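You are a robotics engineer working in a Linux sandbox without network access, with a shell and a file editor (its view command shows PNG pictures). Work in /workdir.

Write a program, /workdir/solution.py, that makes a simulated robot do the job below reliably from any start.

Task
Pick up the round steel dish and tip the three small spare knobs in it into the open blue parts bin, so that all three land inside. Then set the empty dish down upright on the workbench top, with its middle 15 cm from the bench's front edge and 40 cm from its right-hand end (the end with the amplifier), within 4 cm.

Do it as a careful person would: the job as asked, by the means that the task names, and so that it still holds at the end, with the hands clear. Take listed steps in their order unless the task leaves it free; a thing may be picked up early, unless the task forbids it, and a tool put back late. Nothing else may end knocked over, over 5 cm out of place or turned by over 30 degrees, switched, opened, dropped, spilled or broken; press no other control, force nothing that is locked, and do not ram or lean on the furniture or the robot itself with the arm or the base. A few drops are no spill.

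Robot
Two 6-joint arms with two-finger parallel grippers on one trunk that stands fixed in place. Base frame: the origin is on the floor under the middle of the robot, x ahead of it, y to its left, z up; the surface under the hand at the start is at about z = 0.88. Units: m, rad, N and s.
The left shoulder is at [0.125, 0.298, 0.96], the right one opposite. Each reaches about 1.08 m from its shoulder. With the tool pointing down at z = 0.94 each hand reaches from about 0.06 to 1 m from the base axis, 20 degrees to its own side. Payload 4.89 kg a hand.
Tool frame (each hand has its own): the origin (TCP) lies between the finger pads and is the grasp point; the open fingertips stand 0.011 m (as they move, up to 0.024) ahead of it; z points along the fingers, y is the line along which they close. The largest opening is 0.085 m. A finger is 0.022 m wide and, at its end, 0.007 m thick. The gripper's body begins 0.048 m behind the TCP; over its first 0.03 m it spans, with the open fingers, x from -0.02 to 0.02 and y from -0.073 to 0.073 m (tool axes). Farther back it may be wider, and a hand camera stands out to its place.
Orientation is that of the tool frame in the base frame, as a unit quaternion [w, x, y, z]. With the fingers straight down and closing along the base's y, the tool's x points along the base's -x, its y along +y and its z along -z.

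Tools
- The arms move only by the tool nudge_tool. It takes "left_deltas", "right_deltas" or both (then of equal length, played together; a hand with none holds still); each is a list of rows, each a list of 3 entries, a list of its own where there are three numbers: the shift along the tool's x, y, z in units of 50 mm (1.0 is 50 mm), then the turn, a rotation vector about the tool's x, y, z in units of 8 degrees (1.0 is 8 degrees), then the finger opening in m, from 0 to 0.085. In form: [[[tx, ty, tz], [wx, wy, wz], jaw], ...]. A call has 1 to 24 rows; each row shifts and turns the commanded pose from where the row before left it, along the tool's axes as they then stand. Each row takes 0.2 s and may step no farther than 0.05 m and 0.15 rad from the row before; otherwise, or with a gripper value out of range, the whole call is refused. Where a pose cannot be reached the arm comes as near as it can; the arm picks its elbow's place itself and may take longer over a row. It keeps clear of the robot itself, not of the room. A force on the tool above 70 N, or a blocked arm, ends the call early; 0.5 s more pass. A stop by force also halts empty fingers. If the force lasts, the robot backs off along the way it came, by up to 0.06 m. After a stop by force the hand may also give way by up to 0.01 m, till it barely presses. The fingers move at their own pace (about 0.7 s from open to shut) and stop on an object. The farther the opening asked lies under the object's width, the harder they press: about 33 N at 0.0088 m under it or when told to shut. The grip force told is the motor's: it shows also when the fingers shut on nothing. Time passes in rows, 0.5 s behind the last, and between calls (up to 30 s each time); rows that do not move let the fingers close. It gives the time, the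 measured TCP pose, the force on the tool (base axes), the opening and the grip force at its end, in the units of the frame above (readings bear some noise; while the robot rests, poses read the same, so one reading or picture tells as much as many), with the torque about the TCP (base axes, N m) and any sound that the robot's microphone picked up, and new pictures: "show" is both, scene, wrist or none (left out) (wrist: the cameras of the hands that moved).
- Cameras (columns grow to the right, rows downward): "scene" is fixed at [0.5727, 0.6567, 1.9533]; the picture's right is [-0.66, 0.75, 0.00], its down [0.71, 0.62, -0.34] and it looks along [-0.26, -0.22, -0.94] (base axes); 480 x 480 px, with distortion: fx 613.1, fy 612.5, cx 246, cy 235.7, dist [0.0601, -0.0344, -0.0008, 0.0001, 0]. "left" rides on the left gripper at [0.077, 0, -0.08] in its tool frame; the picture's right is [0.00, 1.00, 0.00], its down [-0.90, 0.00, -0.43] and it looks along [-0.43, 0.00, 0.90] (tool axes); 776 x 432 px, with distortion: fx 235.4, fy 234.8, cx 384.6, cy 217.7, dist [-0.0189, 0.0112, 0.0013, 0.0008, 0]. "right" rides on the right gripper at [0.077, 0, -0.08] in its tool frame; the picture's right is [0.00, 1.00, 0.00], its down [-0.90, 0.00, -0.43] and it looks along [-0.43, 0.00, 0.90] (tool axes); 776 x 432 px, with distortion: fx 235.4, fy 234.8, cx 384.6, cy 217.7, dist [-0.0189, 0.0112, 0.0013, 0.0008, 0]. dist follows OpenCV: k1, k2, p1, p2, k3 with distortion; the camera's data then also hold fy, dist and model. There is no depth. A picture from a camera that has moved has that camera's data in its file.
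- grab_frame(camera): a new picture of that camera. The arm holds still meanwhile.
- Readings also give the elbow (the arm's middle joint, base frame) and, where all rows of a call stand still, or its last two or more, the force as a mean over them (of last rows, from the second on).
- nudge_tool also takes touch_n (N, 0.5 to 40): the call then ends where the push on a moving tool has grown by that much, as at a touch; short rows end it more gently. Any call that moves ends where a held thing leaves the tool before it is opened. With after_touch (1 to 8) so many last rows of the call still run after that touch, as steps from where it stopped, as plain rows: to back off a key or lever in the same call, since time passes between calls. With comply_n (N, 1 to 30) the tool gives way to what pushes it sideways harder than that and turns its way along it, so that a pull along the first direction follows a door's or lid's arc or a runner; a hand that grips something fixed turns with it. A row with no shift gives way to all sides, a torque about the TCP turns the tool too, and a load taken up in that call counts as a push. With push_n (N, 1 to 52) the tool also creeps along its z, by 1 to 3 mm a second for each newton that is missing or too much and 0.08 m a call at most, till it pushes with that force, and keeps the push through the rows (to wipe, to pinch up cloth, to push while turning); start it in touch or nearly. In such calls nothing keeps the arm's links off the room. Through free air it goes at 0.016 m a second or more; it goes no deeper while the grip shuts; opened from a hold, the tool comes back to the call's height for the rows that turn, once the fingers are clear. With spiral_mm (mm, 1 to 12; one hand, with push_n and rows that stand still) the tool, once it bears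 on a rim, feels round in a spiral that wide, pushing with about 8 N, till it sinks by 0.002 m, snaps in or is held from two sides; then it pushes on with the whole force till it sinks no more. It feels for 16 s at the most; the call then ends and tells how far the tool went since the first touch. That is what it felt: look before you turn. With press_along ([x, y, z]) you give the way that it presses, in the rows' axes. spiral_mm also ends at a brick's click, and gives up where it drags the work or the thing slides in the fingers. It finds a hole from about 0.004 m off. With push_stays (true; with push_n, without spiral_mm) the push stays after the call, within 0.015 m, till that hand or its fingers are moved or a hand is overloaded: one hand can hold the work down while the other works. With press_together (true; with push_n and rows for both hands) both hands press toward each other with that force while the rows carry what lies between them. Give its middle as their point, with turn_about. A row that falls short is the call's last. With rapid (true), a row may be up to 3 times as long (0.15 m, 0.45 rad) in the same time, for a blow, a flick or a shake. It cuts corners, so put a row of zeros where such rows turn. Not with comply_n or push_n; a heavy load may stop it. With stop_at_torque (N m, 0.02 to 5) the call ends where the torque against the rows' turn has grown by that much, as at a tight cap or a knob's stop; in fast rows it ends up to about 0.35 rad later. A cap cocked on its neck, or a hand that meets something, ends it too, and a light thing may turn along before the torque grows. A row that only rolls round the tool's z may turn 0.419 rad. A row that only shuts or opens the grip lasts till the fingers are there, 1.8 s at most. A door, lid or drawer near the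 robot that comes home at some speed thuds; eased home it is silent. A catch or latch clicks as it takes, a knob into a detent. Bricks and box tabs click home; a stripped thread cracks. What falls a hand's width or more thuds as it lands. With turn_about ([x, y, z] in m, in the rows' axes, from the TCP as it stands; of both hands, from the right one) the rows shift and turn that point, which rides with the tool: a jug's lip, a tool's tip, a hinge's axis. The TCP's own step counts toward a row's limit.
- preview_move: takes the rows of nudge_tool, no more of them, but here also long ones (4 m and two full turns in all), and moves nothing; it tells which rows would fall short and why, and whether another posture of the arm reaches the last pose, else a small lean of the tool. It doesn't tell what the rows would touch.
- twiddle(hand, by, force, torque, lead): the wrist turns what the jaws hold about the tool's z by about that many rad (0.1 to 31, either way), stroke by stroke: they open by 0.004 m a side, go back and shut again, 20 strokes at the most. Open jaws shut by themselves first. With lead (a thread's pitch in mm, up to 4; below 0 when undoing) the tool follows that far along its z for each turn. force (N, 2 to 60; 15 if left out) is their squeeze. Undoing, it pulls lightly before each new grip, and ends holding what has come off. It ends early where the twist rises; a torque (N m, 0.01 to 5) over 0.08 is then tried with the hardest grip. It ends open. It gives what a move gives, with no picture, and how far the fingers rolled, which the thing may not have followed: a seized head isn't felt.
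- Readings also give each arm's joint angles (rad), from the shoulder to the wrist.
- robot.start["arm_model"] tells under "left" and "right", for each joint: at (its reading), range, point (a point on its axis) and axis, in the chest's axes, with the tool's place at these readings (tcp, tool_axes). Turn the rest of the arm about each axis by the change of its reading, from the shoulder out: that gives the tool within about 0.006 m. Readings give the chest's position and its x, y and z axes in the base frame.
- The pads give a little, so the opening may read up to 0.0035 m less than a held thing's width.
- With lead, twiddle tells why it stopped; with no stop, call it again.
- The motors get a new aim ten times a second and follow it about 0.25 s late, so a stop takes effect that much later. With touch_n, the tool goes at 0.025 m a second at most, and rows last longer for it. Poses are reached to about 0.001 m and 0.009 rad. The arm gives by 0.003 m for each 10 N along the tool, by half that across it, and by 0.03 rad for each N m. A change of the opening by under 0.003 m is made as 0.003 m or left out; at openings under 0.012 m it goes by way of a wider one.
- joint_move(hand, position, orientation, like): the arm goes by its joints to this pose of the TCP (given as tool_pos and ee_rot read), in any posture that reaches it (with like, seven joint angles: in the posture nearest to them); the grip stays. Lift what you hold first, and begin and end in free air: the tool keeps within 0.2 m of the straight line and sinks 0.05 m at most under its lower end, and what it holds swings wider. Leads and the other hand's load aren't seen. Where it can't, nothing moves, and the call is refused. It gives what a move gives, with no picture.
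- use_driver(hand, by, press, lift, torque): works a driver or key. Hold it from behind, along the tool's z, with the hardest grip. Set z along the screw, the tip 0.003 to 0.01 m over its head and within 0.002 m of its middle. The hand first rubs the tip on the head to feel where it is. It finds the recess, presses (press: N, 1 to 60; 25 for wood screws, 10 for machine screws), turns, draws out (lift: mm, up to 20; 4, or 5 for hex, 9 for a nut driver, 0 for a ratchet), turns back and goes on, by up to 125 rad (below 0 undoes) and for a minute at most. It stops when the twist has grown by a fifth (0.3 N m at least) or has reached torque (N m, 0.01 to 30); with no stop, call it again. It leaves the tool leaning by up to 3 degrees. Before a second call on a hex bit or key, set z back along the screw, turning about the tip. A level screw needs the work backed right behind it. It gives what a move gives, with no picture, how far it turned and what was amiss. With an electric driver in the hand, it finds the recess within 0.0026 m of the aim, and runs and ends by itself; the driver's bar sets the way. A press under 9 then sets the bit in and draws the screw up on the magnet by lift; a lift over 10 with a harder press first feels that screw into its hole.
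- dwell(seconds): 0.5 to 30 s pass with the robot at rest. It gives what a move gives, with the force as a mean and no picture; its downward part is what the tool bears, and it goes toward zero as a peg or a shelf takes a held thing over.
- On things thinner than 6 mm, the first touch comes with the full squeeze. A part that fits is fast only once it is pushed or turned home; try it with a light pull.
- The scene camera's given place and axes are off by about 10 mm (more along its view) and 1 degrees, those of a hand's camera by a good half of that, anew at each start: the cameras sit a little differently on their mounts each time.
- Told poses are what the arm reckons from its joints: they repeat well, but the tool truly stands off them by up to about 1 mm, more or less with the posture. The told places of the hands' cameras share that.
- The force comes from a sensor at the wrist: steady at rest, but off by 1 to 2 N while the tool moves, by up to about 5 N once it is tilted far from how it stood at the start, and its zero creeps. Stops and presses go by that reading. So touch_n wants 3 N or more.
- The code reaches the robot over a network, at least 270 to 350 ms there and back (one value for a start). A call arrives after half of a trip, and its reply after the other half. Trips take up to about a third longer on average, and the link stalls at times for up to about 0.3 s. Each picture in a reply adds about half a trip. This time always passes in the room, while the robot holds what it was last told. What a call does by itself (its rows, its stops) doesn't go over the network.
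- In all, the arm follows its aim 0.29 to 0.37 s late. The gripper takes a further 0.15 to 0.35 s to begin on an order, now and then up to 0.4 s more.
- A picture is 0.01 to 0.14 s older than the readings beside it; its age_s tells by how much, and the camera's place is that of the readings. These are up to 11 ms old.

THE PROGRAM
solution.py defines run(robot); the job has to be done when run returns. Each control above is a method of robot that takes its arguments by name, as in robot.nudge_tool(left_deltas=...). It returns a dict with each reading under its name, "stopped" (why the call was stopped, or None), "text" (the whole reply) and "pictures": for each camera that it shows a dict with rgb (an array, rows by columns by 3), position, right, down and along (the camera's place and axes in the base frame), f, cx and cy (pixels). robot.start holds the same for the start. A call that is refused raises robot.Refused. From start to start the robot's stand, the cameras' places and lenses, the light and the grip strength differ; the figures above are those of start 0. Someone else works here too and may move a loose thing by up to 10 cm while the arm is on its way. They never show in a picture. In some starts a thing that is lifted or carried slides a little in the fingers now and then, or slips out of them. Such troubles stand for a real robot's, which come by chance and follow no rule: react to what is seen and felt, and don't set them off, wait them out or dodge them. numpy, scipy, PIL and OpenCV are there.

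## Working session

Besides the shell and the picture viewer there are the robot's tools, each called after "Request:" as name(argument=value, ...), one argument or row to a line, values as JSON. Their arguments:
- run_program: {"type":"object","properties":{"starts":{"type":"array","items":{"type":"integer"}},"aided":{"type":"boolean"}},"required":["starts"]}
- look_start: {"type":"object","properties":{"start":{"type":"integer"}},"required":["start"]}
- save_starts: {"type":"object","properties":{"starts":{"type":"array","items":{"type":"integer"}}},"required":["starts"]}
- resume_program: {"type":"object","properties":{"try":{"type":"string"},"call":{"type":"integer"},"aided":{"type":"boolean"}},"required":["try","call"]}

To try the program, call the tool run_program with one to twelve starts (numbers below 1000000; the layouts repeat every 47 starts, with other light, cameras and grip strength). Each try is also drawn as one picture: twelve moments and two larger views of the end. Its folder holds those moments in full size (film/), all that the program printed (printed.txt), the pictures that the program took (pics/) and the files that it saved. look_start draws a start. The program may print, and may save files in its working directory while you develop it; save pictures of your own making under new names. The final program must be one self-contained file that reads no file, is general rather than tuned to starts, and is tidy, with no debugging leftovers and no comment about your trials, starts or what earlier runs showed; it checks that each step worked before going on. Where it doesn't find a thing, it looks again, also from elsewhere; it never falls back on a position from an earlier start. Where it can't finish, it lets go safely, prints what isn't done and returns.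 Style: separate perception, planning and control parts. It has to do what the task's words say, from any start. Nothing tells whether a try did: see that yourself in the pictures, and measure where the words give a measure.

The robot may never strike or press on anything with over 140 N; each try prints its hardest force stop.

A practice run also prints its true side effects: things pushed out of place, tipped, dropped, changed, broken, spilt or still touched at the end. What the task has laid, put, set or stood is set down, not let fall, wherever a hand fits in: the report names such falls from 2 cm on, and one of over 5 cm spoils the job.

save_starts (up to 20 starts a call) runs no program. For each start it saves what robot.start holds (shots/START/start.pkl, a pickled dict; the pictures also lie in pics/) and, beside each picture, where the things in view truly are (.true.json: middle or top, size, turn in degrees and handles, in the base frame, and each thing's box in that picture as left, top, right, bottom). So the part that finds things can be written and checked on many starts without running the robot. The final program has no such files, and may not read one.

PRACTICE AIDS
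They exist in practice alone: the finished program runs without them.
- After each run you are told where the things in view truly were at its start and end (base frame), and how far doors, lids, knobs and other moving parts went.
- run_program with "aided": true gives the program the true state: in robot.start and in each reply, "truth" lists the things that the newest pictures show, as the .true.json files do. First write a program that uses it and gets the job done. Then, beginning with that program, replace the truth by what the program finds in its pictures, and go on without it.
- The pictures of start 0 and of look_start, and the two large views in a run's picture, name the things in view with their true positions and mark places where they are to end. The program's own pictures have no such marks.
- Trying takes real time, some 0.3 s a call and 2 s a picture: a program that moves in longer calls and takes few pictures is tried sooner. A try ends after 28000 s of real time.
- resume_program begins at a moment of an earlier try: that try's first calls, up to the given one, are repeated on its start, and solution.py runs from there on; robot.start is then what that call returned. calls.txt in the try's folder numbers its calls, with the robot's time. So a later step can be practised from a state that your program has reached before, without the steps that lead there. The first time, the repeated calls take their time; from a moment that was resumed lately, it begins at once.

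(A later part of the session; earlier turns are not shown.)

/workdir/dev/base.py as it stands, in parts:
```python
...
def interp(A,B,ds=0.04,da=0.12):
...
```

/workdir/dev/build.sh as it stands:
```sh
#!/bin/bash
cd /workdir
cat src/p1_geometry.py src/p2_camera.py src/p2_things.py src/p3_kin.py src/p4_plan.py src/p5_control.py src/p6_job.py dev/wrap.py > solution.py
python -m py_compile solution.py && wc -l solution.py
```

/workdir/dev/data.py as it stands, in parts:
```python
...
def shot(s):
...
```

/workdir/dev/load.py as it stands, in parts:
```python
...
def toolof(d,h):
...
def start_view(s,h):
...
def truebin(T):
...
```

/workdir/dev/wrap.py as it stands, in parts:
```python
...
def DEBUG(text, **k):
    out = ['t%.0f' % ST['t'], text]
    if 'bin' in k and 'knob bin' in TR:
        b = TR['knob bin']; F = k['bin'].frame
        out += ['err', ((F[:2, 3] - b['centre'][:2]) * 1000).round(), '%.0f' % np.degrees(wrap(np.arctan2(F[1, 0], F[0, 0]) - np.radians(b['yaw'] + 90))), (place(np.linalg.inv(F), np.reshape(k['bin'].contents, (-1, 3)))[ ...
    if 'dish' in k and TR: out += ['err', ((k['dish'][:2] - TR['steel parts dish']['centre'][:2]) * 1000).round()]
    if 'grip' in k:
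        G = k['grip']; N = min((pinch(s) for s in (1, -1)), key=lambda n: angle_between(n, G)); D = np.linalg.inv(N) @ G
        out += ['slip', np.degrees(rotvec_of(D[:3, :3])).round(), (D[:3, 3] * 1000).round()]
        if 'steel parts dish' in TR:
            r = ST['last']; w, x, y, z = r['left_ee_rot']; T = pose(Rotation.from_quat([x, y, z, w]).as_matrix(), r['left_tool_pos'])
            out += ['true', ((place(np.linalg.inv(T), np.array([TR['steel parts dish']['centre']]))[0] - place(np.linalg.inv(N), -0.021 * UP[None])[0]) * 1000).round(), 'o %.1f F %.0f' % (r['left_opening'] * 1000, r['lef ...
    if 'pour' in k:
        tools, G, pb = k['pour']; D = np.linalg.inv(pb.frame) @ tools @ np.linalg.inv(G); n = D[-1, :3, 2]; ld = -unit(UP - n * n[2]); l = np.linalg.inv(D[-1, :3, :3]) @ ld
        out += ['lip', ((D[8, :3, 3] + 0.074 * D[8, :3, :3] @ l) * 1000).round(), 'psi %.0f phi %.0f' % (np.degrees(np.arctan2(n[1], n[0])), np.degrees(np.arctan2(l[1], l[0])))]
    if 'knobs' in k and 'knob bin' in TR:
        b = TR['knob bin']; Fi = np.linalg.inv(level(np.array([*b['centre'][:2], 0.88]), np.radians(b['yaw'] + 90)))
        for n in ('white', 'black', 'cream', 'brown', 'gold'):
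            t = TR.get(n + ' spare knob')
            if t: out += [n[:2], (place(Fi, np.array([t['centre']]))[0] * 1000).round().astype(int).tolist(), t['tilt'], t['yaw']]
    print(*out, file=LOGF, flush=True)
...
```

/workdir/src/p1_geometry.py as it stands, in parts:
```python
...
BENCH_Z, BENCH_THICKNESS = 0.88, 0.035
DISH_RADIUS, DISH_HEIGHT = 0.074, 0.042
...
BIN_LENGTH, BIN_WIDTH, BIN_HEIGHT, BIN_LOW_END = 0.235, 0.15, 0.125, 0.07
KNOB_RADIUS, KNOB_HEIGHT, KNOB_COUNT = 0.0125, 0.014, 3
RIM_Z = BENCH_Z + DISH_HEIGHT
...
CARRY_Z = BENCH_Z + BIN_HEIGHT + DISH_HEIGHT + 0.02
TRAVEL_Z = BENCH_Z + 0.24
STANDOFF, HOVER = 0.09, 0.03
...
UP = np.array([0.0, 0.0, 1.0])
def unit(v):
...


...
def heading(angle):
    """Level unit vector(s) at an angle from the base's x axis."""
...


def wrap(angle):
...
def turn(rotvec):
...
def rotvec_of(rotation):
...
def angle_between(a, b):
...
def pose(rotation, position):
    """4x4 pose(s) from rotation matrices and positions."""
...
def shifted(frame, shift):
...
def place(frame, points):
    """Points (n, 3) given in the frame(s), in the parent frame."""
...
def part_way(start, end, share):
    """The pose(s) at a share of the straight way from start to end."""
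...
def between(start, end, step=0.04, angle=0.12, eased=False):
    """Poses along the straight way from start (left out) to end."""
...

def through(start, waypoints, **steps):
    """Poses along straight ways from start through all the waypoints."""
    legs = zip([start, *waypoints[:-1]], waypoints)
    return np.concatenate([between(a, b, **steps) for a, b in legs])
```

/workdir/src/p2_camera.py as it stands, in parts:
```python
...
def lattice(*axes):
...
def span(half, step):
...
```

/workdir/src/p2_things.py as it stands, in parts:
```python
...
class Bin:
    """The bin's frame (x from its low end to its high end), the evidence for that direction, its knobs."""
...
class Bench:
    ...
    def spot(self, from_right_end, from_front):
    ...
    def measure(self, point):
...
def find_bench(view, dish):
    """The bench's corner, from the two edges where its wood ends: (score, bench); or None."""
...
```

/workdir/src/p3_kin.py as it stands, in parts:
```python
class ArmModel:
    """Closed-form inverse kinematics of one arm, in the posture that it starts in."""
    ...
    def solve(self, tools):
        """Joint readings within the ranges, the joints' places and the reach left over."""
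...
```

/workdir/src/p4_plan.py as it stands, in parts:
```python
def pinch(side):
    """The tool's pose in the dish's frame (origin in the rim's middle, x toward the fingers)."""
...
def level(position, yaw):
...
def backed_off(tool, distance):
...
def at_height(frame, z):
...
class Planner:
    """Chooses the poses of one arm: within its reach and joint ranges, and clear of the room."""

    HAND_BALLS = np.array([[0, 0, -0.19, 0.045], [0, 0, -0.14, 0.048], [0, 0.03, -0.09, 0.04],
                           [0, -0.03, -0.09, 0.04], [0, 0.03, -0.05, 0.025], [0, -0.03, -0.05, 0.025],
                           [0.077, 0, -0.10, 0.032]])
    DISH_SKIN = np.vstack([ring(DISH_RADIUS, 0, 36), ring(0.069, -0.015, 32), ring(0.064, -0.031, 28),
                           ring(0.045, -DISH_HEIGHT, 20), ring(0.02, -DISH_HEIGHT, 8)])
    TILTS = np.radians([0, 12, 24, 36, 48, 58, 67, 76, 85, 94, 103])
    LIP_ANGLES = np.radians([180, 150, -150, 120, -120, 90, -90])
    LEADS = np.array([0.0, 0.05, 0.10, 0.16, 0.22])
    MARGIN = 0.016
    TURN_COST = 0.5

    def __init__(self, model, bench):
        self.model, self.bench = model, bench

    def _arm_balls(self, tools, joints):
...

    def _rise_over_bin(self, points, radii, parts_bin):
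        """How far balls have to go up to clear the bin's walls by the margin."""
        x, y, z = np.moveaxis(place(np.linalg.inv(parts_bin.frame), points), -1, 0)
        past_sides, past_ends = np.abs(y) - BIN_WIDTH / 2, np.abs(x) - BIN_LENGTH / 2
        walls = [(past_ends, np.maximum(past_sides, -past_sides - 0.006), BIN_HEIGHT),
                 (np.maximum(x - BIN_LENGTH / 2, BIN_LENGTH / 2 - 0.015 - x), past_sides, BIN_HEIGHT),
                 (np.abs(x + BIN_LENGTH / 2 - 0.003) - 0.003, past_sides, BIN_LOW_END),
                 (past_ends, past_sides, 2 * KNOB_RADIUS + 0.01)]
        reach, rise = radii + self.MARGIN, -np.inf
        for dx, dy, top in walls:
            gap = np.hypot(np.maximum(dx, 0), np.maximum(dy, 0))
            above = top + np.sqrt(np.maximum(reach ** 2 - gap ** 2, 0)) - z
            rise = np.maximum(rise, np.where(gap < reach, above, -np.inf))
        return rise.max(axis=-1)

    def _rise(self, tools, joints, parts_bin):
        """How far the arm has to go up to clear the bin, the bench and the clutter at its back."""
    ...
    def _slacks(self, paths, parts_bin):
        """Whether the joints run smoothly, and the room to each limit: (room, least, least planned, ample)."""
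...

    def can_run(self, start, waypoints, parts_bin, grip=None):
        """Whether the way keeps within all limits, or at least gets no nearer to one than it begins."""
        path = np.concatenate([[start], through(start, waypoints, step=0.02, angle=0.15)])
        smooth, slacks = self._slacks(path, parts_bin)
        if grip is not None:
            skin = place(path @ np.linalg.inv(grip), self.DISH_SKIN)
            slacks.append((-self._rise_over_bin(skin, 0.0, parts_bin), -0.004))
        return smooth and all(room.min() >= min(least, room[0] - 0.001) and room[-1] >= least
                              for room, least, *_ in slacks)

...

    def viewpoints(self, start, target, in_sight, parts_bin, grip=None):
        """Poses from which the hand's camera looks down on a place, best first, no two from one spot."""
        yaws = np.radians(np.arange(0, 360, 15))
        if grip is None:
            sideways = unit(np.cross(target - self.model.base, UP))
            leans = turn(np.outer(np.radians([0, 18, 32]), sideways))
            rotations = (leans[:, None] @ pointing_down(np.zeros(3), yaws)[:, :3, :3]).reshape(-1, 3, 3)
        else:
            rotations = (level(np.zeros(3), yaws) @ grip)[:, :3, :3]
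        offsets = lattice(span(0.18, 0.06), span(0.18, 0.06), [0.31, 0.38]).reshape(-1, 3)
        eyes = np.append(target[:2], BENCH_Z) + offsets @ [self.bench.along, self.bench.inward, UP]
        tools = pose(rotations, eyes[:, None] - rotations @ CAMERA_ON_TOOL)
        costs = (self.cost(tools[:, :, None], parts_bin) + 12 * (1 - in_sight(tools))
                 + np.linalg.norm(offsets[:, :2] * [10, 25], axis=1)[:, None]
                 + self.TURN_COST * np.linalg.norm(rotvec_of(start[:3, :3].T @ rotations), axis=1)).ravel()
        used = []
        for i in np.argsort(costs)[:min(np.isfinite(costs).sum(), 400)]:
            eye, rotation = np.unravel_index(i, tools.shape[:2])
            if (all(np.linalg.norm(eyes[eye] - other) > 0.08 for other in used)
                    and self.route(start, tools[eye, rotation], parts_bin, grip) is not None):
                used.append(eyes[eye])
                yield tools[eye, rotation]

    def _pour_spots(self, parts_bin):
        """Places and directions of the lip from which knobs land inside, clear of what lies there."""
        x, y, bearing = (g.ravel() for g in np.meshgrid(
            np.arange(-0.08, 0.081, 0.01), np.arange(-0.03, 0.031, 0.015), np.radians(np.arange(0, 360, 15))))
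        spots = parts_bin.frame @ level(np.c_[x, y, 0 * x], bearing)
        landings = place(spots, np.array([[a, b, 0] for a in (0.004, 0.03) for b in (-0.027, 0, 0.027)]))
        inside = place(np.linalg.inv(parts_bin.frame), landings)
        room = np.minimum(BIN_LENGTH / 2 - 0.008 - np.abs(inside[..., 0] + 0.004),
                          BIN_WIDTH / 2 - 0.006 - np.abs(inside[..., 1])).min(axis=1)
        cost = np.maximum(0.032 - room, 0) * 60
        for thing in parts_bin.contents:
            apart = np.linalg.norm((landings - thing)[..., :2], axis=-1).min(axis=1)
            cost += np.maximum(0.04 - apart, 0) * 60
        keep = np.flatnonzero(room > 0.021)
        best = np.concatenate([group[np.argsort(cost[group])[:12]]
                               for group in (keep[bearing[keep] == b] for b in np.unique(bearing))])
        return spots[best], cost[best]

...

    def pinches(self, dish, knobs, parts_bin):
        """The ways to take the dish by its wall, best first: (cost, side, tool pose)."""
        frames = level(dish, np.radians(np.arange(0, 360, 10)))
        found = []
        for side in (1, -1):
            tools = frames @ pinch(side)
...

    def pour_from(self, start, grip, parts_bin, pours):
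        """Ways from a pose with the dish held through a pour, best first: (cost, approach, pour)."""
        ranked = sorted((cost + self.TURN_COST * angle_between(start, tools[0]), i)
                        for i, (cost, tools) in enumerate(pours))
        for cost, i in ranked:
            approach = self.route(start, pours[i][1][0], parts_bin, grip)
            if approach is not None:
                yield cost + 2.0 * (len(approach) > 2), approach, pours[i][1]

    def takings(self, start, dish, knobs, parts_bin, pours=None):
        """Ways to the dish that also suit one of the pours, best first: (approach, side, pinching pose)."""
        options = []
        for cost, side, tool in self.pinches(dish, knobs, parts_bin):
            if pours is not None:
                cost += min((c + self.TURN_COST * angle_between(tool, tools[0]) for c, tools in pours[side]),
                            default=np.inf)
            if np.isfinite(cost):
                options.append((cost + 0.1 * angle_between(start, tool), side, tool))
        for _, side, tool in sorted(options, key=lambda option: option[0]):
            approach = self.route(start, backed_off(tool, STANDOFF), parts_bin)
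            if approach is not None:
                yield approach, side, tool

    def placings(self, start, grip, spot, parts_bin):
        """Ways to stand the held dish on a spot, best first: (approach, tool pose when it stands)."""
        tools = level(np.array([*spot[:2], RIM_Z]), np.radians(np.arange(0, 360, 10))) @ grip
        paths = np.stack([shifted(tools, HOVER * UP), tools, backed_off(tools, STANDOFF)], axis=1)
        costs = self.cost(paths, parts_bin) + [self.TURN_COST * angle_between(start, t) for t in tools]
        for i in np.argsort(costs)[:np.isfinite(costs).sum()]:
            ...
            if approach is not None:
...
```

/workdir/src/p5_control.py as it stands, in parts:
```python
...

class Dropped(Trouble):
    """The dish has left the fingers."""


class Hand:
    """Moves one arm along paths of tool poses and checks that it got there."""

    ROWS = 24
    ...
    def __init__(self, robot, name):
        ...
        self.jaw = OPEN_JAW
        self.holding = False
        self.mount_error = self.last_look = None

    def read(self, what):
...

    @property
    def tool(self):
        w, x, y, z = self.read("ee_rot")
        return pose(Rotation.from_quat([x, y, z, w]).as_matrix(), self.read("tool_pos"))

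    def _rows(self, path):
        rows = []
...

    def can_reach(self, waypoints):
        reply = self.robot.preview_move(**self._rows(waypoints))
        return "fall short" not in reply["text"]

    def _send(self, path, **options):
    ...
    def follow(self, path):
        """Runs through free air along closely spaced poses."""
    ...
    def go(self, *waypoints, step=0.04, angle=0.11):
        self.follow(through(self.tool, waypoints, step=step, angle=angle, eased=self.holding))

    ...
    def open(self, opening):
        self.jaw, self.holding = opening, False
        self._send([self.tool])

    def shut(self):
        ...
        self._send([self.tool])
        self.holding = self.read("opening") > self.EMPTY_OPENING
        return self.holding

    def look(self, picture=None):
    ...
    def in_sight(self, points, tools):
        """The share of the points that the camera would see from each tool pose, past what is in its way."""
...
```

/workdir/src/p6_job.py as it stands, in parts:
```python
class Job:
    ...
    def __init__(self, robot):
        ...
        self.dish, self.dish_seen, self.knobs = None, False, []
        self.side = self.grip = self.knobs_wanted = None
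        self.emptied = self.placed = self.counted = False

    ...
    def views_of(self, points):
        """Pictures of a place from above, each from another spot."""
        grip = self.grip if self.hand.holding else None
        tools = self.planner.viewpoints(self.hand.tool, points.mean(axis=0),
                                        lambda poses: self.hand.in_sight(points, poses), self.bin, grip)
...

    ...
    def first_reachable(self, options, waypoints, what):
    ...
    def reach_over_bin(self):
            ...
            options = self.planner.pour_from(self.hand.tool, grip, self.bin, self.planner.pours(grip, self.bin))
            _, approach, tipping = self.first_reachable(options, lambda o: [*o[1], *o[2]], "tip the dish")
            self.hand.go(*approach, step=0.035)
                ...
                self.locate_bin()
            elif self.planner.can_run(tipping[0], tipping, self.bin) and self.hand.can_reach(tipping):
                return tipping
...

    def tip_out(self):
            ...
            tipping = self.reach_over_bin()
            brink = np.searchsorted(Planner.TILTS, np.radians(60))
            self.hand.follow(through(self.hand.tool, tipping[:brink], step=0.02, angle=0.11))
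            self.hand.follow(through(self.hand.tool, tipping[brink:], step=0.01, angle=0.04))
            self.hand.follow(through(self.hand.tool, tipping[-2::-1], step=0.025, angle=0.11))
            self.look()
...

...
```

```bash
cd /workdir; cp -r src src_v1; python - <<'E'
p='src/p1_geometry.py'; s=open(p).read()
a=s.index('def through(')
s=s[:a]+'''def through(start, waypoints, grip=None, **steps):
    """Tool poses from start through all the waypoints; with a grip, it is the held dish that goes straight."""
    grip = np.eye(4) if grip is None else grip
    stops = np.array([start, *waypoints]) @ np.linalg.inv(grip)
    return np.concatenate([between(a, b, **steps) for a, b in zip(stops, stops[1:])]) @ grip
'''
open(p,'w').write(s)

p='src/p4_plan.py'; s=open(p).read()
s=s.replace('''    TILTS = np.radians([0, 12, 24, 36, 48, 58, 67, 76, 85, 94, 103])
''','''    TILTS = np.radians([42, 48, 53, 58, 63, 68, 77, 86, 95, 104])
    SAFE_TILT, BRINK = np.radians(50), np.radians(68)
    LIP_HEIGHT = 0.04
''')
a=s.index('    def can_run('); b=s.index('    def viewpoints(')
s=s[:a]+'''    def effort(self, start, ends):
        """The cost of the widest joint turn between poses."""
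        return self.TURN_COST * np.abs(self.model.solve(ends)[0] - self.model.solve(start)[0]).max(axis=-1)

    def can_run(self, start, waypoints, parts_bin, grip=None, most_tilt=SAFE_TILT):
        """Whether the way keeps within all limits, or at least gets no nearer to one than it begins."""
        path = np.concatenate([[start], through(start, waypoints, grip, step=0.02, angle=0.15)])
        smooth, slacks = self._slacks(path, parts_bin)
        if grip is not None:
            dishes = path @ np.linalg.inv(grip)
            skin = place(dishes, self.DISH_SKIN)
            slacks += [(-self._rise_over_bin(skin, 0.0, parts_bin, self.MARGIN / 2), 0.0),
                       (skin[..., 2].min(axis=-1) - BENCH_Z, 0.012), (dishes[:, 2, 2], np.cos(most_tilt))]
        return smooth and all(room.min() >= min(least, room[0] - 0.001) and room[-1] >= least
                              for room, least, *_ in slacks)

    def route(self, start, end, parts_bin, grip=None):
        """Waypoints of a way through free air from start to end, as low as may be; or None."""
        held = np.eye(4) if grip is None else grip
        first, last = start @ np.linalg.inv(held), end @ np.linalg.inv(held)
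        high = max(first[2, 3], last[2, 3], TRAVEL_Z if grip is None else CARRY_Z)
        top_first, top_last = at_height(first, high), at_height(last, high)
        ways = []
        if grip is not None and first[2, 3] > last[2, 3] + 0.05:
            ways += [[part_way(top_first, top_last, share), part_way(at_height(first, last[2, 3]), last, share + 0.15)]
                     for share in (0.0, 0.15, 0.3, 0.45, 0.6)]
        spans = [(first, last), (top_first, last), (top_first, top_last)]
        ways += [list(span_) for span_ in spans]
        # The wrist may have to turn the long way round.
        for a, b in spans:
            halfway = part_way(a, b, 0.5)
            ways += [[a, pose(turn(np.pi * axis) @ halfway[:3, :3], halfway[:3, 3]), b]
                     for axis in (UP, (halfway @ held)[:3, 2])]
        for way in ways:
            way = [b @ held for a, b in zip([first, *way], [*way, last]) if not np.allclose(a, b)] or [end]
            if self.can_run(start, way, parts_bin, grip):
                return way
        return None

'''+s[b:]
s=s.replace("def _rise_over_bin(self, points, radii, parts_bin):","def _rise_over_bin(self, points, radii, parts_bin, margin=MARGIN):")
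s=s.replace("reach, rise = radii + self.MARGIN, -np.inf","reach, rise = radii + margin, -np.inf")
s=s.replace("(past_ends, past_sides, 2 * KNOB_RADIUS + 0.01)]","(past_ends, past_sides, KNOB_HEIGHT + 0.006)]")
s=s.replace('''        costs = (self.cost(tools[:, :, None], parts_bin) + 12 * (1 - in_sight(tools))
                 + np.linalg.norm(offsets[:, :2] * [10, 25], axis=1)[:, None]
                 + self.TURN_COST * np.linalg.norm(rotvec_of(start[:3, :3].T @ rotations), axis=1)).ravel()
''','''        costs = (self.cost(tools[:, :, None], parts_bin) + self.effort(start, tools) + 12 * (1 - in_sight(tools))
                 + np.linalg.norm(offsets[:, :2] * [10, 25], axis=1)[:, None]).ravel()
''')
a=s.index('    def _pour_spots('); b=s.index('    def pinches(')
s=s[:a]+'''    def _tipped(self, spots, tilts):
        """The dish's frames as it is tipped toward spots on the bench: about its middle first, then its lip."""
        ahead = np.maximum(DISH_RADIUS * np.cos(tilts) - 0.018, 0)
        lips = pose(turn(np.outer(tilts, [0, 1, 0])), np.outer(ahead, heading(0.0)))
        return spots[:, None] @ lips @ pose(np.eye(3), -DISH_RADIUS * heading(0.0))

    def _pour_spots(self, parts_bin):
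        """Places and directions of the lip from which knobs land inside, and their cost per metre of fall."""
        x, y, bearing = lattice(span(0.08, 0.01), span(0.03, 0.005), np.radians(np.arange(0, 360, 15))).reshape(-1, 3).T
        spots = parts_bin.frame @ level(np.c_[x, y, 0 * x], bearing)
        landings = place(spots, lattice([0.0, 0.025], span(0.027, 0.027), [0.0]).reshape(-1, 3))
        inside = place(np.linalg.inv(parts_bin.frame), landings)
        room = np.minimum(BIN_LENGTH / 2 - 0.008 - np.abs(inside[..., 0] + 0.004),
                          BIN_WIDTH / 2 - 0.006 - np.abs(inside[..., 1])).min(axis=1)
        hazard = 30 + 300 * np.maximum(0.032 - room, 0)
        for thing in parts_bin.contents:
            apart = np.linalg.norm((landings - thing)[..., :2], axis=-1).min(axis=1)
            hazard += 700 * np.maximum(0.045 - apart, 0)
        spots, hazard, bearing = (values[room > 0.021] for values in (spots, hazard, bearing))
        skin = place(self._tipped(spots, self.TILTS[self.TILTS >= self.BRINK][:3:2]), self.DISH_SKIN)
        cost = hazard * np.maximum(self._rise_over_bin(skin, 0.0, parts_bin).max(axis=-1), self.LIP_HEIGHT)
        best = np.concatenate([group[np.argsort(cost[group])[:10]]
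                               for group in (np.flatnonzero(bearing == b) for b in np.unique(bearing))])
        return spots[best], hazard[best]

    def pours(self, grip, parts_bin, count=30):
        """The best ways to tip the dish, as low in the bin as it goes: (cost, tool poses till it is empty)."""
        spots, hazard = self._pour_spots(parts_bin)
        # Where reach is short, the tipping begins nearer to the arm along the bench.
        nearer = self.bench.along * np.sign((self.model.base - parts_bin.frame[:3, 3]) @ self.bench.along)
        early = np.interp(self.TILTS, [self.TILTS[0], np.radians(60)], [1, 0])
        dishes = shifted(self._tipped(spots, self.TILTS)[:, None], np.outer(self.LEADS, early)[..., None] * nearer)
        rise = np.maximum(self._rise_over_bin(place(dishes, self.DISH_SKIN), 0.0, parts_bin), self.LIP_HEIGHT)
        rise[..., 0] = np.maximum(rise[..., 0], BIN_HEIGHT + self.MARGIN)
        tools = dishes[:, :, None] @ level(np.zeros(3), -self.LIP_ANGLES)[:, None] @ grip
        raised = shifted(tools, rise[:, :, None, :, None] * UP)
        rise = rise[:, :, None] + np.maximum(self._rise(raised, self.model.solve(raised)[1], parts_bin), 0)
        rise[..., 1:] = np.maximum(rise[..., 1:], rise[..., :-1] - 0.04)
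        tools = shifted(tools, rise[..., None] * UP)
        fall = rise[..., (self.TILTS > self.BRINK) & (self.TILTS < self.TILTS[-1])].mean(axis=-1)
        off_bench = (dishes[..., :3, 3] - self.bench.corner) @ self.bench.inward < 0.05
        cost = (self.cost(tools, parts_bin) + hazard[:, None, None] * fall + 5 * self.LEADS[:, None]
                + 0.3 * np.abs(np.sin(self.LIP_ANGLES)) + 3.0 * off_bench.any(axis=-1)[..., None]
                + np.where(fall > 0.19, np.inf, 0)).ravel()
        tools = tools.reshape(len(cost), -1, 4, 4)
        found = []
        for i in np.argsort(cost)[:np.isfinite(cost).sum()]:
            if (all(np.linalg.norm(tools[i, 0, :3, :3] - other[0, :3, :3]) > 0.1 for _, other in found)
                    and self.can_run(tools[i, 0], tools[i], parts_bin, grip, most_tilt=np.pi)):
                found.append((cost[i], tools[i]))
                if len(found) == count:
                    break
        return found

'''+s[b:]
a=s.index('    def pour_from('); b=s.index('    def placings(')
s=s[:a]+'''    def pour_from(self, start, grip, parts_bin, pours):
        """Ways from a pose with the dish held through a pour, best first: (approach, pour)."""
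        for _, pour in sorted(pours, key=lambda option: option[0] + self.effort(start, option[1][0])):
            approach = self.route(start, pour[0], parts_bin, grip)
            if approach is not None:
                yield approach, pour

    def takings(self, start, dish, knobs, parts_bin, pours=None):
        """Ways to the dish, best first: (approach, side, pinching pose). With pours, one of them has to follow."""
        options = []
        for cost, side, tool in self.pinches(dish, knobs, parts_bin):
            cost += 0.2 * self.effort(start, tool)
            if pours is None:
                options.append((cost, side, tool, None))
            elif pours[side]:
                firsts = np.array([pour[0] for _, pour in pours[side]])
                options += [(cost + pour_cost + effort, side, tool, pour[0])
                            for (pour_cost, pour), effort in zip(pours[side], self.effort(tool, firsts))]
        for _, side, tool, then in sorted(options, key=lambda option: option[0])[:400]:
            if then is None or self.route(shifted(tool, HOVER * UP), then, parts_bin, pinch(side)) is not None:
                approach = self.route(start, backed_off(tool, STANDOFF), parts_bin)
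                if approach is not None:
                    yield approach, side, tool

'''+s[b:]
s=s.replace("costs = self.cost(paths, parts_bin) + [self.TURN_COST * angle_between(start, t) for t in tools]","costs = self.cost(paths, parts_bin) + self.effort(start, tools)")
open(p,'w').write(s)
E
cat > dev/tp.py <<'E'
exec(open('dev/load.py').read())
import sys
rng=np.random.default_rng(int(sys.argv[2]) if len(sys.argv)>2 else 0)
N=int(sys.argv[1])
def setup(s):
    d,T=shot(s); F=truebin(T); b=Bin(F,1000); b.contents=list(place(F,np.array([[-0.03,0,0.014],[0.05,0,0.014]])))
    w=T['workbench top']; a=np.radians(w['yaw']+90); c=np.array(w.get('centre',w.get('top')))
    dish=np.array([*T['steel parts dish']['centre'][:2],RIM_Z])
    v,_=start_view(s,'right'); f=find_bench(v,dish)
    if f is None: v,_=start_view(s,'left'); f=find_bench(v,dish)
    knobs=[np.array(T[n+' spare knob']['centre']) for n in('white','black','cream')]
    return d,b,f[1],dish,knobs
def describe(pour,G,b):
    D=np.linalg.inv(b.frame)@pour@np.linalg.inv(G); n=D[-1,:3,2]; ld=-unit(UP-n*n[2]); l=np.linalg.inv(D[-1,:3,:3])@ld
    lips=D[:,:3,3]+0.074*D[:,:3,:3]@l
    return 'lip %s lead %.0f h %s psi %.0f phi %.0f'%((lips[7,:2]*1000).round(),np.linalg.norm(lips[0,:2]-lips[7,:2])*1000,(lips[:,2]*1000).round().astype(int),np.degrees(np.arctan2(n[1],n[0])),np.degrees(np.arctan2(l[1],l[0])))
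for s in (0,3,1,2,4):
    d,b0,bench,dish0,knobs0=setup(s); P=Planner(ArmModel(d,'left'),bench)
    for k in range(N):
        b,dish,knobs=b0,dish0,knobs0; note=''
        if k:
            while True:
                sh=rng.uniform(0.04,0.1)*heading(rng.uniform(0,7))
                if k%2: 
                    b=Bin(shifted(b0.frame,sh),1000); b.contents=[c+sh for c in b0.contents]
                else: dish=dish0+sh; knobs=[c+sh for c in knobs0]
                l=place(np.linalg.inv(b.frame),dish[None])[0]
                if np.hypot(max(abs(l[0])-0.1175,0),max(abs(l[1])-0.075,0))>0.08 and bench.measure(dish)[1]>0.08 and bench.measure(b.frame[:3,3])[1]>0.08: break
            note=('bin ' if k%2 else 'dish ')+str((np.array([sh@bench.along,sh@bench.inward])*100).round())
        t0=time.time(); pours={side:P.pours(pinch(side),b) for side in(1,-1)}; t1=time.time()
        o=next(P.takings(toolof(d,'left'),dish,knobs,b,pours),None); t2=time.time()
        if o is None: print(s,note,'NO TAKING',[len(v) for v in pours.values()]); continue
        ap,side,tool=o; G=pinch(side); up=shifted(tool,HOVER*UP)
        ap2,pour=next(P.pour_from(up,G,b,pours[side]))
        pl=next(P.placings(pour[0],G,bench.spot(0.4,0.15),b),None)
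        Df=np.linalg.inv(b.frame)@tool@np.linalg.inv(G)
        print(s,note,'side',side,'pinch %.0f'%np.degrees(np.arctan2(Df[1,0],Df[0,0])),len(ap2),'turn %.0f'%np.degrees(P.effort(up,pour[0])*2),describe(pour,G,b),'place',pl and (len(pl[0]),round(np.degrees(P.effort(pour[0],pl[1])*2))),'%.1f %.1f %.1f'%(t1-t0,t2-t1,time.time()-t2))
E
python dev/tp.py 1
```

```text
0  side 1 pinch 50 2 turn 53 lip [-40. -15.] lead 37 h [141 101  85  80  75  69  56  47  45  64] psi -75 phi -150 place (3, 53) 1.9 0.0 0.0
3  side -1 pinch -80 2 turn 37 lip [-20.  15.] lead 37 h [141 101  85  80  75  69  56  40  45  54] psi 75 phi 150 place (3, 60) 1.8 0.0 0.0
1  side -1 pinch -175 2 turn 42 lip [-20.  20.] lead 62 h [141 101  68  58  47  40  40  40  43  44] psi 90 phi -150 place (3, 36) 2.1 0.0 0.0
2  side -1 pinch -175 2 turn 38 lip [-20.  20.] lead 37 h [141 101  68  58  47  40  40  40  43  44] psi 90 phi -150 place (3, 40) 2.1 0.0 0.0
4  side -1 pinch -175 2 turn 37 lip [-20.  20.] lead 37 h [141 101  68  58  47  40  40  40  43  44] psi 90 phi -150 place (3, 40) 2.1 0.0 0.0
```

```bash
cd /workdir; time python dev/tp.py 9 1 | cut -c1-170
```

```text
0  side 1 pinch 50 2 turn 53 lip [-40. -15.] lead 37 h [141 101  85  80  75  69  56  47  45  64] psi -75 phi -150 place (3, 53) 2.1 0.0 0.0
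0 bin [3. 7.] side 1 pinch -70 2 turn 29 lip [-20.  15.] lead 37 h [141 101  85  80  75  69  56  40  40  47] psi 105 phi 180 place (3, 51) 2.4 0.1 0.0
0 dish [2. 5.] side 1 pinch 70 2 turn 44 lip [-20. -15.] lead 37 h [141 101  85  80  75  69  56  40  45  67] psi -105 phi 150 place (3, 47) 2.2 0.0 0.0
0 bin [ 1. -6.] side 1 pinch 50 2 turn 43 lip [-20. -20.] lead 37 h [141 101  68  58  47  40  40  40  40  40] psi -90 phi 180 place (3, 45) 2.1 0.0 0.0
0 dish [1. 7.] side 1 pinch 70 2 turn 43 lip [-20. -15.] lead 37 h [141 101  85  80  75  69  56  40  45  67] psi -105 phi 150 place (3, 47) 2.0 0.0 0.0
0 bin [-5. -7.] side -1 pinch -70 2 turn 43 lip [-20.  20.] lead 37 h [141 101  68  58  47  40  40  40  43  44] psi 90 phi 150 place (3, 67) 2.2 0.0 0.0
0 dish [-4.  4.] side 1 pinch 30 2 turn 48 lip [-40. -15.] lead 37 h [141 101  85  80  75  69  56  47  45  64] psi -75 phi -150 place (3, 53) 1.9 0.1 0.0
0 bin [-0. -6.] side 1 pinch 60 2 turn 44 lip [-20. -20.] lead 37 h [141 101  68  58  47  40  40  40  40  40] psi -90 phi 180 place (3, 46) 2.0 0.1 0.0
0 dish [ 1. -5.] side 1 pinch 40 2 turn 52 lip [-40. -15.] lead 37 h [141 101  85  80  75  69  56  47  45  64] psi -75 phi -150 place (3, 53) 2.0 0.0 0.0
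3  side -1 pinch -80 2 turn 37 lip [-20.  15.] lead 37 h [141 101  85  80  75  69  56  40  45  54] psi 75 phi 150 place (3, 60) 2.0 0.1 0.0
3 bin [ 5. -1.] side -1 pinch -80 2 turn 41 lip [-20.  15.] lead 37 h [141 101  85  80  75  69  56  40  45  54] psi 75 phi 150 place (3, 64) 2.0 0.1 0.0
3 dish [4. 6.] side 1 pinch 80 2 turn 44 lip [-20. -15.] lead 37 h [141 101  85  80  75  69  56  40  45  55] psi -105 phi 150 place (3, 51) 2.1 0.0 0.0
3 bin [ 7. -3.] side -1 pinch -80 2 turn 43 lip [-20.  15.] lead 37 h [141 101  85  80  75  69  56  40  45  54] psi 75 phi 150 place (3, 66) 2.2 0.1 0.0
3 dish [2. 4.] side -1 pinch 180 2 turn 51 lip [-20.  15.] lead 37 h [141 101  85  80  75  69  56  40  45  54] psi 75 phi 150 place (3, 60) 2.2 0.0 0.0
3 bin [5. 5.] side -1 pinch -100 2 turn 32 lip [-20.  15.] lead 37 h [141 101  85  80  75  69  56  40  45  54] psi 105 phi -150 place (3, 54) 2.2 0.1 0.0
3 dish [-6.  5.] side 1 pinch 60 2 turn 45 lip [-20. -15.] lead 37 h [141 101  85  80  75  69  56  40  45  55] psi -105 phi 150 place (3, 51) 2.3 0.0 0.0
3 bin [1. 8.] side -1 pinch -90 2 turn 34 lip [-20.  15.] lead 37 h [141 101  85  80  75  69  56  40  45  54] psi 105 phi -150 place (3, 49) 2.1 0.1 0.0
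3 dish [-2. -4.] side -1 pinch -80 2 turn 37 lip [-20.  15.] lead 37 h [141 101  85  80  75  69  56  40  45  54] psi 75 phi 150 place (3, 60) 2.2 0.1 0.0
1  side -1 pinch -175 2 turn 42 lip [-20.  20.] lead 62 h [141 101  68  58  47  40  40  40  43  44] psi 90 phi -150 place (3, 36) 2.3 0.0 0.0
1 bin [6. 2.] side -1 pinch 175 2 turn 22 lip [-40.  20.] lead 37 h [141 101  68  58  53  52  51  58  66  70] psi 90 phi -120 place (3, 36) 1.9 0.0 0.0
1 dish [4. 7.] side -1 pinch 155 2 turn 76 lip [-20.  20.] lead 62 h [141 101  68  58  47  40  40  40  43  44] psi 90 phi -150 place (3, 36) 1.8 0.0 0.0
1 bin [ 4. -6.] side -1 pinch -175 2 turn 34 lip [-20.  20.] lead 37 h [141 101  68  58  47  40  40  40  43  44] psi 90 phi -150 place (3, 42) 2.1 0.0 0.0
1 dish [-8. -3.] side -1 pinch -175 2 turn 36 lip [-20.  20.] lead 62 h [141 101  68  58  47  40  40  40  43  44] psi 90 phi -150 place (3, 36) 2.0 0.0 0.0
1 bin [-2.  7.] side -1 pinch -175 2 turn 19 lip [-40.  20.] lead 37 h [141 101  68  58  53  52  51  58  66  89] psi 90 phi -120 place (3, 31) 1.8 0.0 0.0
1 dish [1. 5.] side -1 pinch 165 2 turn 64 lip [-20.  20.] lead 62 h [141 101  68  58  47  40  40  40  43  44] psi 90 phi -150 place (3, 36) 2.1 0.0 0.0
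1 bin [0. 8.] side -1 pinch -175 2 turn 20 lip [-40.  20.] lead 62 h [141 101  80  61  53  52  51  58  66  89] psi 90 phi -120 place (3, 28) 2.1 0.0 0.0
1 dish [1. 5.] side -1 pinch 165 2 turn 63 lip [-20.  20.] lead 62 h [141 101  68  58  47  40  40  40  43  44] psi 90 phi -150 place (3, 36) 2.0 0.0 0.0
2  side -1 pinch -175 2 turn 38 lip [-20.  20.] lead 37 h [141 101  68  58  47  40  40  40  43  44] psi 90 phi -150 place (3, 40) 2.0 0.0 0.0
2 bin [5. 1.] side -1 pinch -175 2 turn 38 lip [-20.  20.] lead 62 h [141 101  68  58  47  40  40  40  43  44] psi 90 phi -150 place (3, 39) 2.0 0.0 0.0
2 dish [4. 8.] side -1 pinch 175 2 turn 51 lip [-20.  20.] lead 37 h [141 101  68  58  47  40  40  40  43  44] psi 90 phi -150 place (3, 40) 2.2 0.0 0.0
2 bin [4. 4.] side -1 pinch -175 2 turn 40 lip [-30.  20.] lead 62 h [141 101  72  58  47  40  40  40  43  44] psi 90 phi -150 place (3, 37) 2.3 0.0 0.0
2 dish [-4.  7.] side -1 pinch 175 2 turn 45 lip [-20.  20.] lead 37 h [141 101  68  58  47  40  40  40  43  44] psi 90 phi -150 place (3, 40) 2.1 0.0 0.0
2 bin [ 4. -8.] side -1 pinch -175 2 turn 33 lip [-20.  15.] lead 37 h [141 101  74  65  56  47  40  40  44  49] psi 90 phi -150 place (3, 45) 2.1 0.0 0.0
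2 dish [-5.  3.] side -1 pinch -175 2 turn 34 lip [-20.  20.] lead 37 h [141 101  68  58  47  40  40  40  43  44] psi 90 phi -150 place (3, 40) 2.1 0.0 0.0
2 bin [8. 3.] side -1 pinch -175 1 turn 40 lip [-20.  20.] lead 106 h [141 101  79  58  47  40  40  40  43  44] psi 90 phi -150 place (3, 37) 2.1 0.0 0.0
2 dish [-4. -3.] side -1 pinch -175 2 turn 35 lip [-20.  20.] lead 37 h [141 101  68  58  47  40  40  40  43  44] psi 90 phi -150 place (3, 40) 2.0 0.0 0.0
4  side -1 pinch -175 2 turn 37 lip [-20.  20.] lead 37 h [141 101  68  58  47  40  40  40  43  44] psi 90 phi -150 place (3, 40) 2.1 0.0 0.0
4 bin [6. 4.] side -1 pinch -175 2 turn 38 lip [-20.  20.] lead 62 h [141 101  68  58  47  40  40  40  43  44] psi 90 phi -150 place (3, 39) 2.1 0.0 0.0
4 dish [ 5. -6.] side -1 pinch -175 2 turn 42 lip [-20.  20.] lead 37 h [141 101  68  58  47  40  40  40  43  44] psi 90 phi -150 place (3, 40) 2.1 0.0 0.0
4 bin [ 7. -6.] side -1 pinch -175 2 turn 31 lip [-20.  20.] lead 37 h [141 101  68  58  47  40  40  40  43  44] psi 90 phi -150 place (3, 46) 2.1 0.0 0.0
4 dish [ 1. -6.] side -1 pinch -175 2 turn 38 lip [-20.  20.] lead 37 h [141 101  68  58  47  40  40  40  43  44] psi 90 phi -150 place (3, 40) 2.2 0.0 0.0
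4 bin [ 7. -4.] side -1 pinch -175 2 turn 31 lip [-20.  20.] lead 37 h [141 101  68  58  47  40  40  40  43  44] psi 90 phi -150 place (3, 46) 2.1 0.0 0.0
4 dish [5. 4.] side -1 pinch -175 2 turn 40 lip [-20.  20.] lead 37 h [141 101  68  58  47  40  40  40  43  44] psi 90 phi -150 place (3, 40) 2.1 0.0 0.0
4 bin [-3. -5.] side -1 pinch -175 2 turn 37 lip [-20.  20.] lead 37 h [141 101  68  58  47  40  40  40  43  44] psi 90 phi -150 place (3, 40) 2.0 0.0 0.0
4 dish [-4.  2.] side -1 pinch -175 2 turn 33 lip [-20.  20.] lead 37 h [141 101  68  58  47  40  40  40  43  44] psi 90 phi -150 place (3, 40) 2.4 0.0 0.0
real	1m41.597s
user	1m31.802s
sys	0m9.115s
```

```bash
cd /workdir; python - <<'E'
p='src/p5_control.py'; s=open(p).read()
s=s.replace('''class Dropped(Trouble):
    """The dish has left the fingers."""
''','''class Dropped(Trouble):
    """The dish has left the fingers, where it had this frame."""

    def __init__(self, frame):
        super().__init__("the dish slipped out of the fingers")
        self.frame = frame
''')
s=s.replace('''        self.holding = False
        self.mount_error = self.last_look = None
''','''        self.grip = None  # the tool's pose in the frame of the held dish
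        self.mount_error = self.last_look = None
''')
s=s.replace('''    def _rows(self, path):''','''    @property
    def holding(self):
        return self.grip is not None

    def _rows(self, path):''')
s=s.replace('''    def can_reach(self, waypoints):
        reply = self.robot.preview_move(**self._rows(waypoints))
''','''    def can_reach(self, waypoints):
        path = through(self.tool, waypoints, self.grip)
        reply = self.robot.preview_move(**self._rows(path[::-1][::-(-len(path) // self.ROWS)][::-1]))
''')
s=s.replace('''            self.holding = False
            raise Dropped("the dish slipped out of the fingers")
''','''            frame, self.grip = self.tool @ np.linalg.inv(self.grip), None
            raise Dropped(frame)
''')
s=s.replace("self.follow(through(self.tool, waypoints, step=step, angle=angle, eased=self.holding))","self.follow(through(self.tool, waypoints, self.grip, step=step, angle=angle, eased=self.holding))")
s=s.replace("self.jaw, self.holding = opening, False","self.jaw, self.grip = opening, None")
s=s.replace('''        self.holding = self.read("opening") > self.EMPTY_OPENING
        return self.holding
''','''        return self.read("opening") > self.EMPTY_OPENING
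''')
open(p,'w').write(s)

p='src/p6_job.py'; s=open(p).read()
s=s.replace("self.side = self.grip = self.knobs_wanted = None","self.side = self.knobs_wanted = None")
s=s.replace("        grip = self.grip if self.hand.holding else None\n","        grip = self.hand.grip\n")
s=s.replace("self.grip","self.hand.grip")
s=s.replace("_, approach, tipping = self.first_reachable(options, lambda o: [*o[1], *o[2]], \"tip the dish\")","approach, tipping = self.first_reachable(options, lambda o: [*o[0], *o[1]], \"tip the dish\")")
s=s.replace("self.planner.can_run(tipping[0], tipping, self.bin) and","self.planner.can_run(self.hand.tool, tipping, self.bin, self.hand.grip, np.pi) and")
s=s.replace("brink = np.searchsorted(Planner.TILTS, np.radians(60))","brink = np.searchsorted(Planner.TILTS, Planner.BRINK) + 1")
s=s.replace("tipping[:brink], step=0.02, angle=0.11)","tipping[:brink], step=0.015, angle=0.09)")
s=s.replace("tipping[-2::-1], step=0.025, angle=0.11)","tipping[-2::-1], step=0.02, angle=0.11)")
s=s.replace("self.dish = np.append((self.hand.tool @ np.linalg.inv(self.hand.grip))[:2, 3], RIM_Z)","self.dish = np.append(trouble.frame[:2, 3], RIM_Z)")
open(p,'w').write(s)
p='dev/wrap.py'; s=open(p).read()
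s=s.replace("D[8, :3, 3] + 0.074 * D[8, :3, :3] @ l","D[7, :3, 3] + 0.074 * D[7, :3, :3] @ l")
open(p,'w').write(s)
E
dev/build.sh
cat > dev/lg.sh <<'E'
#!/bin/bash
for d in "$@"; do echo "== $d"; grep -vE "check_bin|row . .left hand.: the force on the tool changed" $d/log.txt | cut -c1-230 | sed -e 's/stopped stopped in//' -e 's/the commanded pose is now the//' ; done
E
chmod +x dev/lg.sh
```

```text
1215 solution.py
```

Request:
run_program(
  starts=[15,13,16,12],
  aided=true,
)

```text
start 15: the program ran to its end; ended at 389 s after 225 calls; force stops 0; side effects: parts dish is still touched; picture: runs/011_start15/film.png
truly, at the start (base frame, m): steel parts dish middle [0.44, 0.45, 0.901], turned -90.0 degrees; knob bin middle [0.45, 0.7, 0.942], turned 0.0 degrees; white spare knob middle [0.44, 0.475, 0.901], turned -90.0 degrees; black spare knob middle [0.46, 0.43, 0.901], turned -90.0 degrees; cream spare knob middle [0.42, 0.43, 0.901], turned -90.0 degrees; workbench top top [0.735, 0.56, 0.88], turned -90.0 degrees
truly, at the end (base frame, m): steel parts dish middle [0.323, 0.561, 1.164], turned -57.0 degrees; knob bin middle [0.45, 0.7, 0.942], turned 0.0 degrees; white spare knob middle [0.274, 0.56, 1.163], turned -98.0 degrees; black spare knob middle [0.298, 0.554, 1.163], turned -37.0 degrees; cream spare knob middle [0.281, 0.536, 1.163], turned -12.0 degrees; workbench top top [0.735, 0.56, 0.88], turned -90.0 degrees; brown spare knob middle [0.45, 0.67, 0.891], turned -90.0 degrees; gold spare knob middle [0.45, 0.75, 0.891], turned -90.0 degrees; blue plectrum middle [0.61, 0.809, 0.881], turned 10.0 degrees; green nine-volt battery middle [0.691, 0.578, 0.888], turned -75.0 degrees
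truly, parts that move: battery test key slides from 0 (shut) to 2 (open) mm: -0 at the start, -0 to -0 on the way, -0 at the end
Trying again: the dish can't be brought over the bin.
Trying again: the dish can't be brought over the bin.
Trying again: the dish can't be brought over the bin.
Trying again: the dish can't be brought over the bin.
Trying again: the dish can't be brought over the bin.
Trying again: the dish can't be brought over the bin.
Trying again: the dish can't be brought over the bin.
Not done: the dish can't be brought over the bin

start 13: the program ran to its end; ended at 168 s after 92 calls; force stops 0; side effects: none; picture: runs/011_start13/film.png
truly, at the start (base frame, m): steel parts dish middle [0.44, 0.5, 0.901], turned -90.0 degrees; knob bin middle [0.45, 0.75, 0.942], turned 0.0 degrees; white spare knob middle [0.44, 0.525, 0.901], turned -90.0 degrees; black spare knob middle [0.46, 0.48, 0.901], turned -90.0 degrees; cream spare knob middle [0.42, 0.48, 0.901], turned -90.0 degrees; workbench top top [0.735, 0.61, 0.88], turned -90.0 degrees
truly, at the end (base frame, m): steel parts dish middle [0.439, 0.269, 0.901], turned -113.0 degrees; knob bin middle [0.45, 0.75, 0.942], turned 0.0 degrees; white spare knob middle [0.505, 0.696, 0.895], turned 44.0 degrees; black spare knob middle [0.397, 0.843, 0.891], turned -165.0 degrees; cream spare knob middle [0.399, 0.652, 0.895], turned -105.0 degrees; workbench top top [0.735, 0.61, 0.88], turned -90.0 degrees; brown spare knob middle [0.45, 0.72, 0.891], turned -90.0 degrees; gold spare knob middle [0.45, 0.8, 0.891], turned -90.0 degrees; blue plectrum middle [0.61, 0.859, 0.881], turned 10.0 degrees; red plectrum middle [0.614, 0.895, 0.881], turned -60.0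 degrees; green nine-volt battery middle [0.691, 0.628, 0.888], turned -75.0 degrees; desoldering wick middle [0.642, 0.964, 0.884], turned -20.0 degrees
truly, parts that move: battery test key slides from 0 (shut) to 2 (open) mm: -0 at the start, -0 to -0 on the way, -0 at the end
Trying again: the dish can't be brought over the bin.
Trying again: the dish can't be brought over the bin.
Done. True

start 16: the program ran to its end; ended at 165 s after 97 calls; force stops 0; side effects: none; picture: runs/011_start16/film.png
truly, at the start (base frame, m): steel parts dish middle [0.771, 0.007, 0.901], turned -135.0 degrees; knob bin middle [0.955, 0.177, 0.942], turned -45.0 degrees; white spare knob middle [0.788, 0.025, 0.901], turned -135.0 degrees; black spare knob middle [0.771, -0.021, 0.901], turned -135.0 degrees; cream spare knob middle [0.742, 0.007, 0.901], turned -135.0 degrees; workbench top top [1.057, -0.124, 0.88], turned -135.0 degrees
truly, at the end (base frame, m): steel parts dish middle [0.609, -0.147, 0.901], turned -120.0 degrees; knob bin middle [0.955, 0.177, 0.942], turned -45.0 degrees; white spare knob middle [0.927, 0.197, 0.895], turned 91.0 degrees; black spare knob middle [0.883, 0.126, 0.891], turned -176.0 degrees; cream spare knob middle [0.922, 0.171, 0.891], turned 101.0 degrees; workbench top top [1.057, -0.124, 0.88], turned -135.0 degrees; brown spare knob middle [0.936, 0.153, 0.891], turned -136.0 degrees; gold spare knob middle [0.99, 0.212, 0.891], turned -135.0 degrees; blue plectrum middle [1.145, 0.141, 0.881], turned -35.0 degrees; red plectrum middle [1.173, 0.164, 0.881], turned -105.0 degrees; green nine-volt battery middle [1.039, -0.079, 0.888], turned -120.0 degrees; desoldering wick middle [1.241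, 0.193, 0.884], turned -65.0 degrees; guitar lead plug middle [1.288, 0.135, 0.887], turned -44.0 degrees; battery tester middle [1.188, -0.07, 0.893], turned -135.0 degrees
truly, parts that move: battery test key slides from 0 (shut) to 2 (open) mm: -0 at the start, -0 to -0 on the way, -0 at the end; tuner switch turns from -14 (shut) to 14 (open) degrees: -14 at the start, -14 to -14 on the way, -14 at the end
Trying again: the dish slipped out of the fingers.
Trying again: the dish slipped out of the fingers.
Trying again: the dish slipped out of the fingers.
Done. True

start 12: the program ran to its end; ended at 73 s after 33 calls; force stops 0; side effects: none; picture: runs/011_start12/film.png
truly, at the start (base frame, m): steel parts dish middle [0.735, 0.043, 0.901], turned -135.0 degrees; knob bin middle [0.919, 0.212, 0.942], turned -45.0 degrees; white spare knob middle [0.753, 0.06, 0.901], turned -135.0 degrees; black spare knob middle [0.735, 0.014, 0.901], turned -135.0 degrees; cream spare knob middle [0.707, 0.043, 0.901], turned -135.0 degrees; workbench top top [1.022, -0.088, 0.88], turned -135.0 degrees
truly, at the end (base frame, m): steel parts dish middle [0.578, -0.114, 0.901], turned -134.0 degrees; knob bin middle [0.919, 0.212, 0.942], turned -45.0 degrees; white spare knob middle [0.874, 0.199, 0.895], turned -55.0 degrees; black spare knob middle [0.92, 0.246, 0.891], turned 134.0 degrees; cream spare knob middle [0.811, 0.186, 0.895], turned -3.0 degrees; gold spare knob middle [0.955, 0.248, 0.891], turned -135.0 degrees; brown spare knob middle [0.898, 0.191, 0.891], turned -135.0 degrees; blue plectrum middle [1.109, 0.177, 0.881], turned -35.0 degrees; red plectrum middle [1.138, 0.199, 0.881], turned -105.0 degrees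; desoldering wick middle [1.206, 0.228, 0.884], turned -65.0 degrees; green nine-volt battery middle [1.003, -0.044, 0.888], turned -120.0 degrees; red hookup wire middle [1.282, 0.328, 0.908], turned -135.0 degrees; battery tester middle [1.153, -0.035, 0.893], turned -135.0 degrees
truly, parts that move: second bench drawer slides from 0 (shut) to 360 (open) mm: 0 at the start, 0 to 0 on the way, 0 at the end; battery test key slides from 0 (shut) to 2 (open) mm: -0 at the start, -0 to -0 on the way, -0 at the end
Done. True
```

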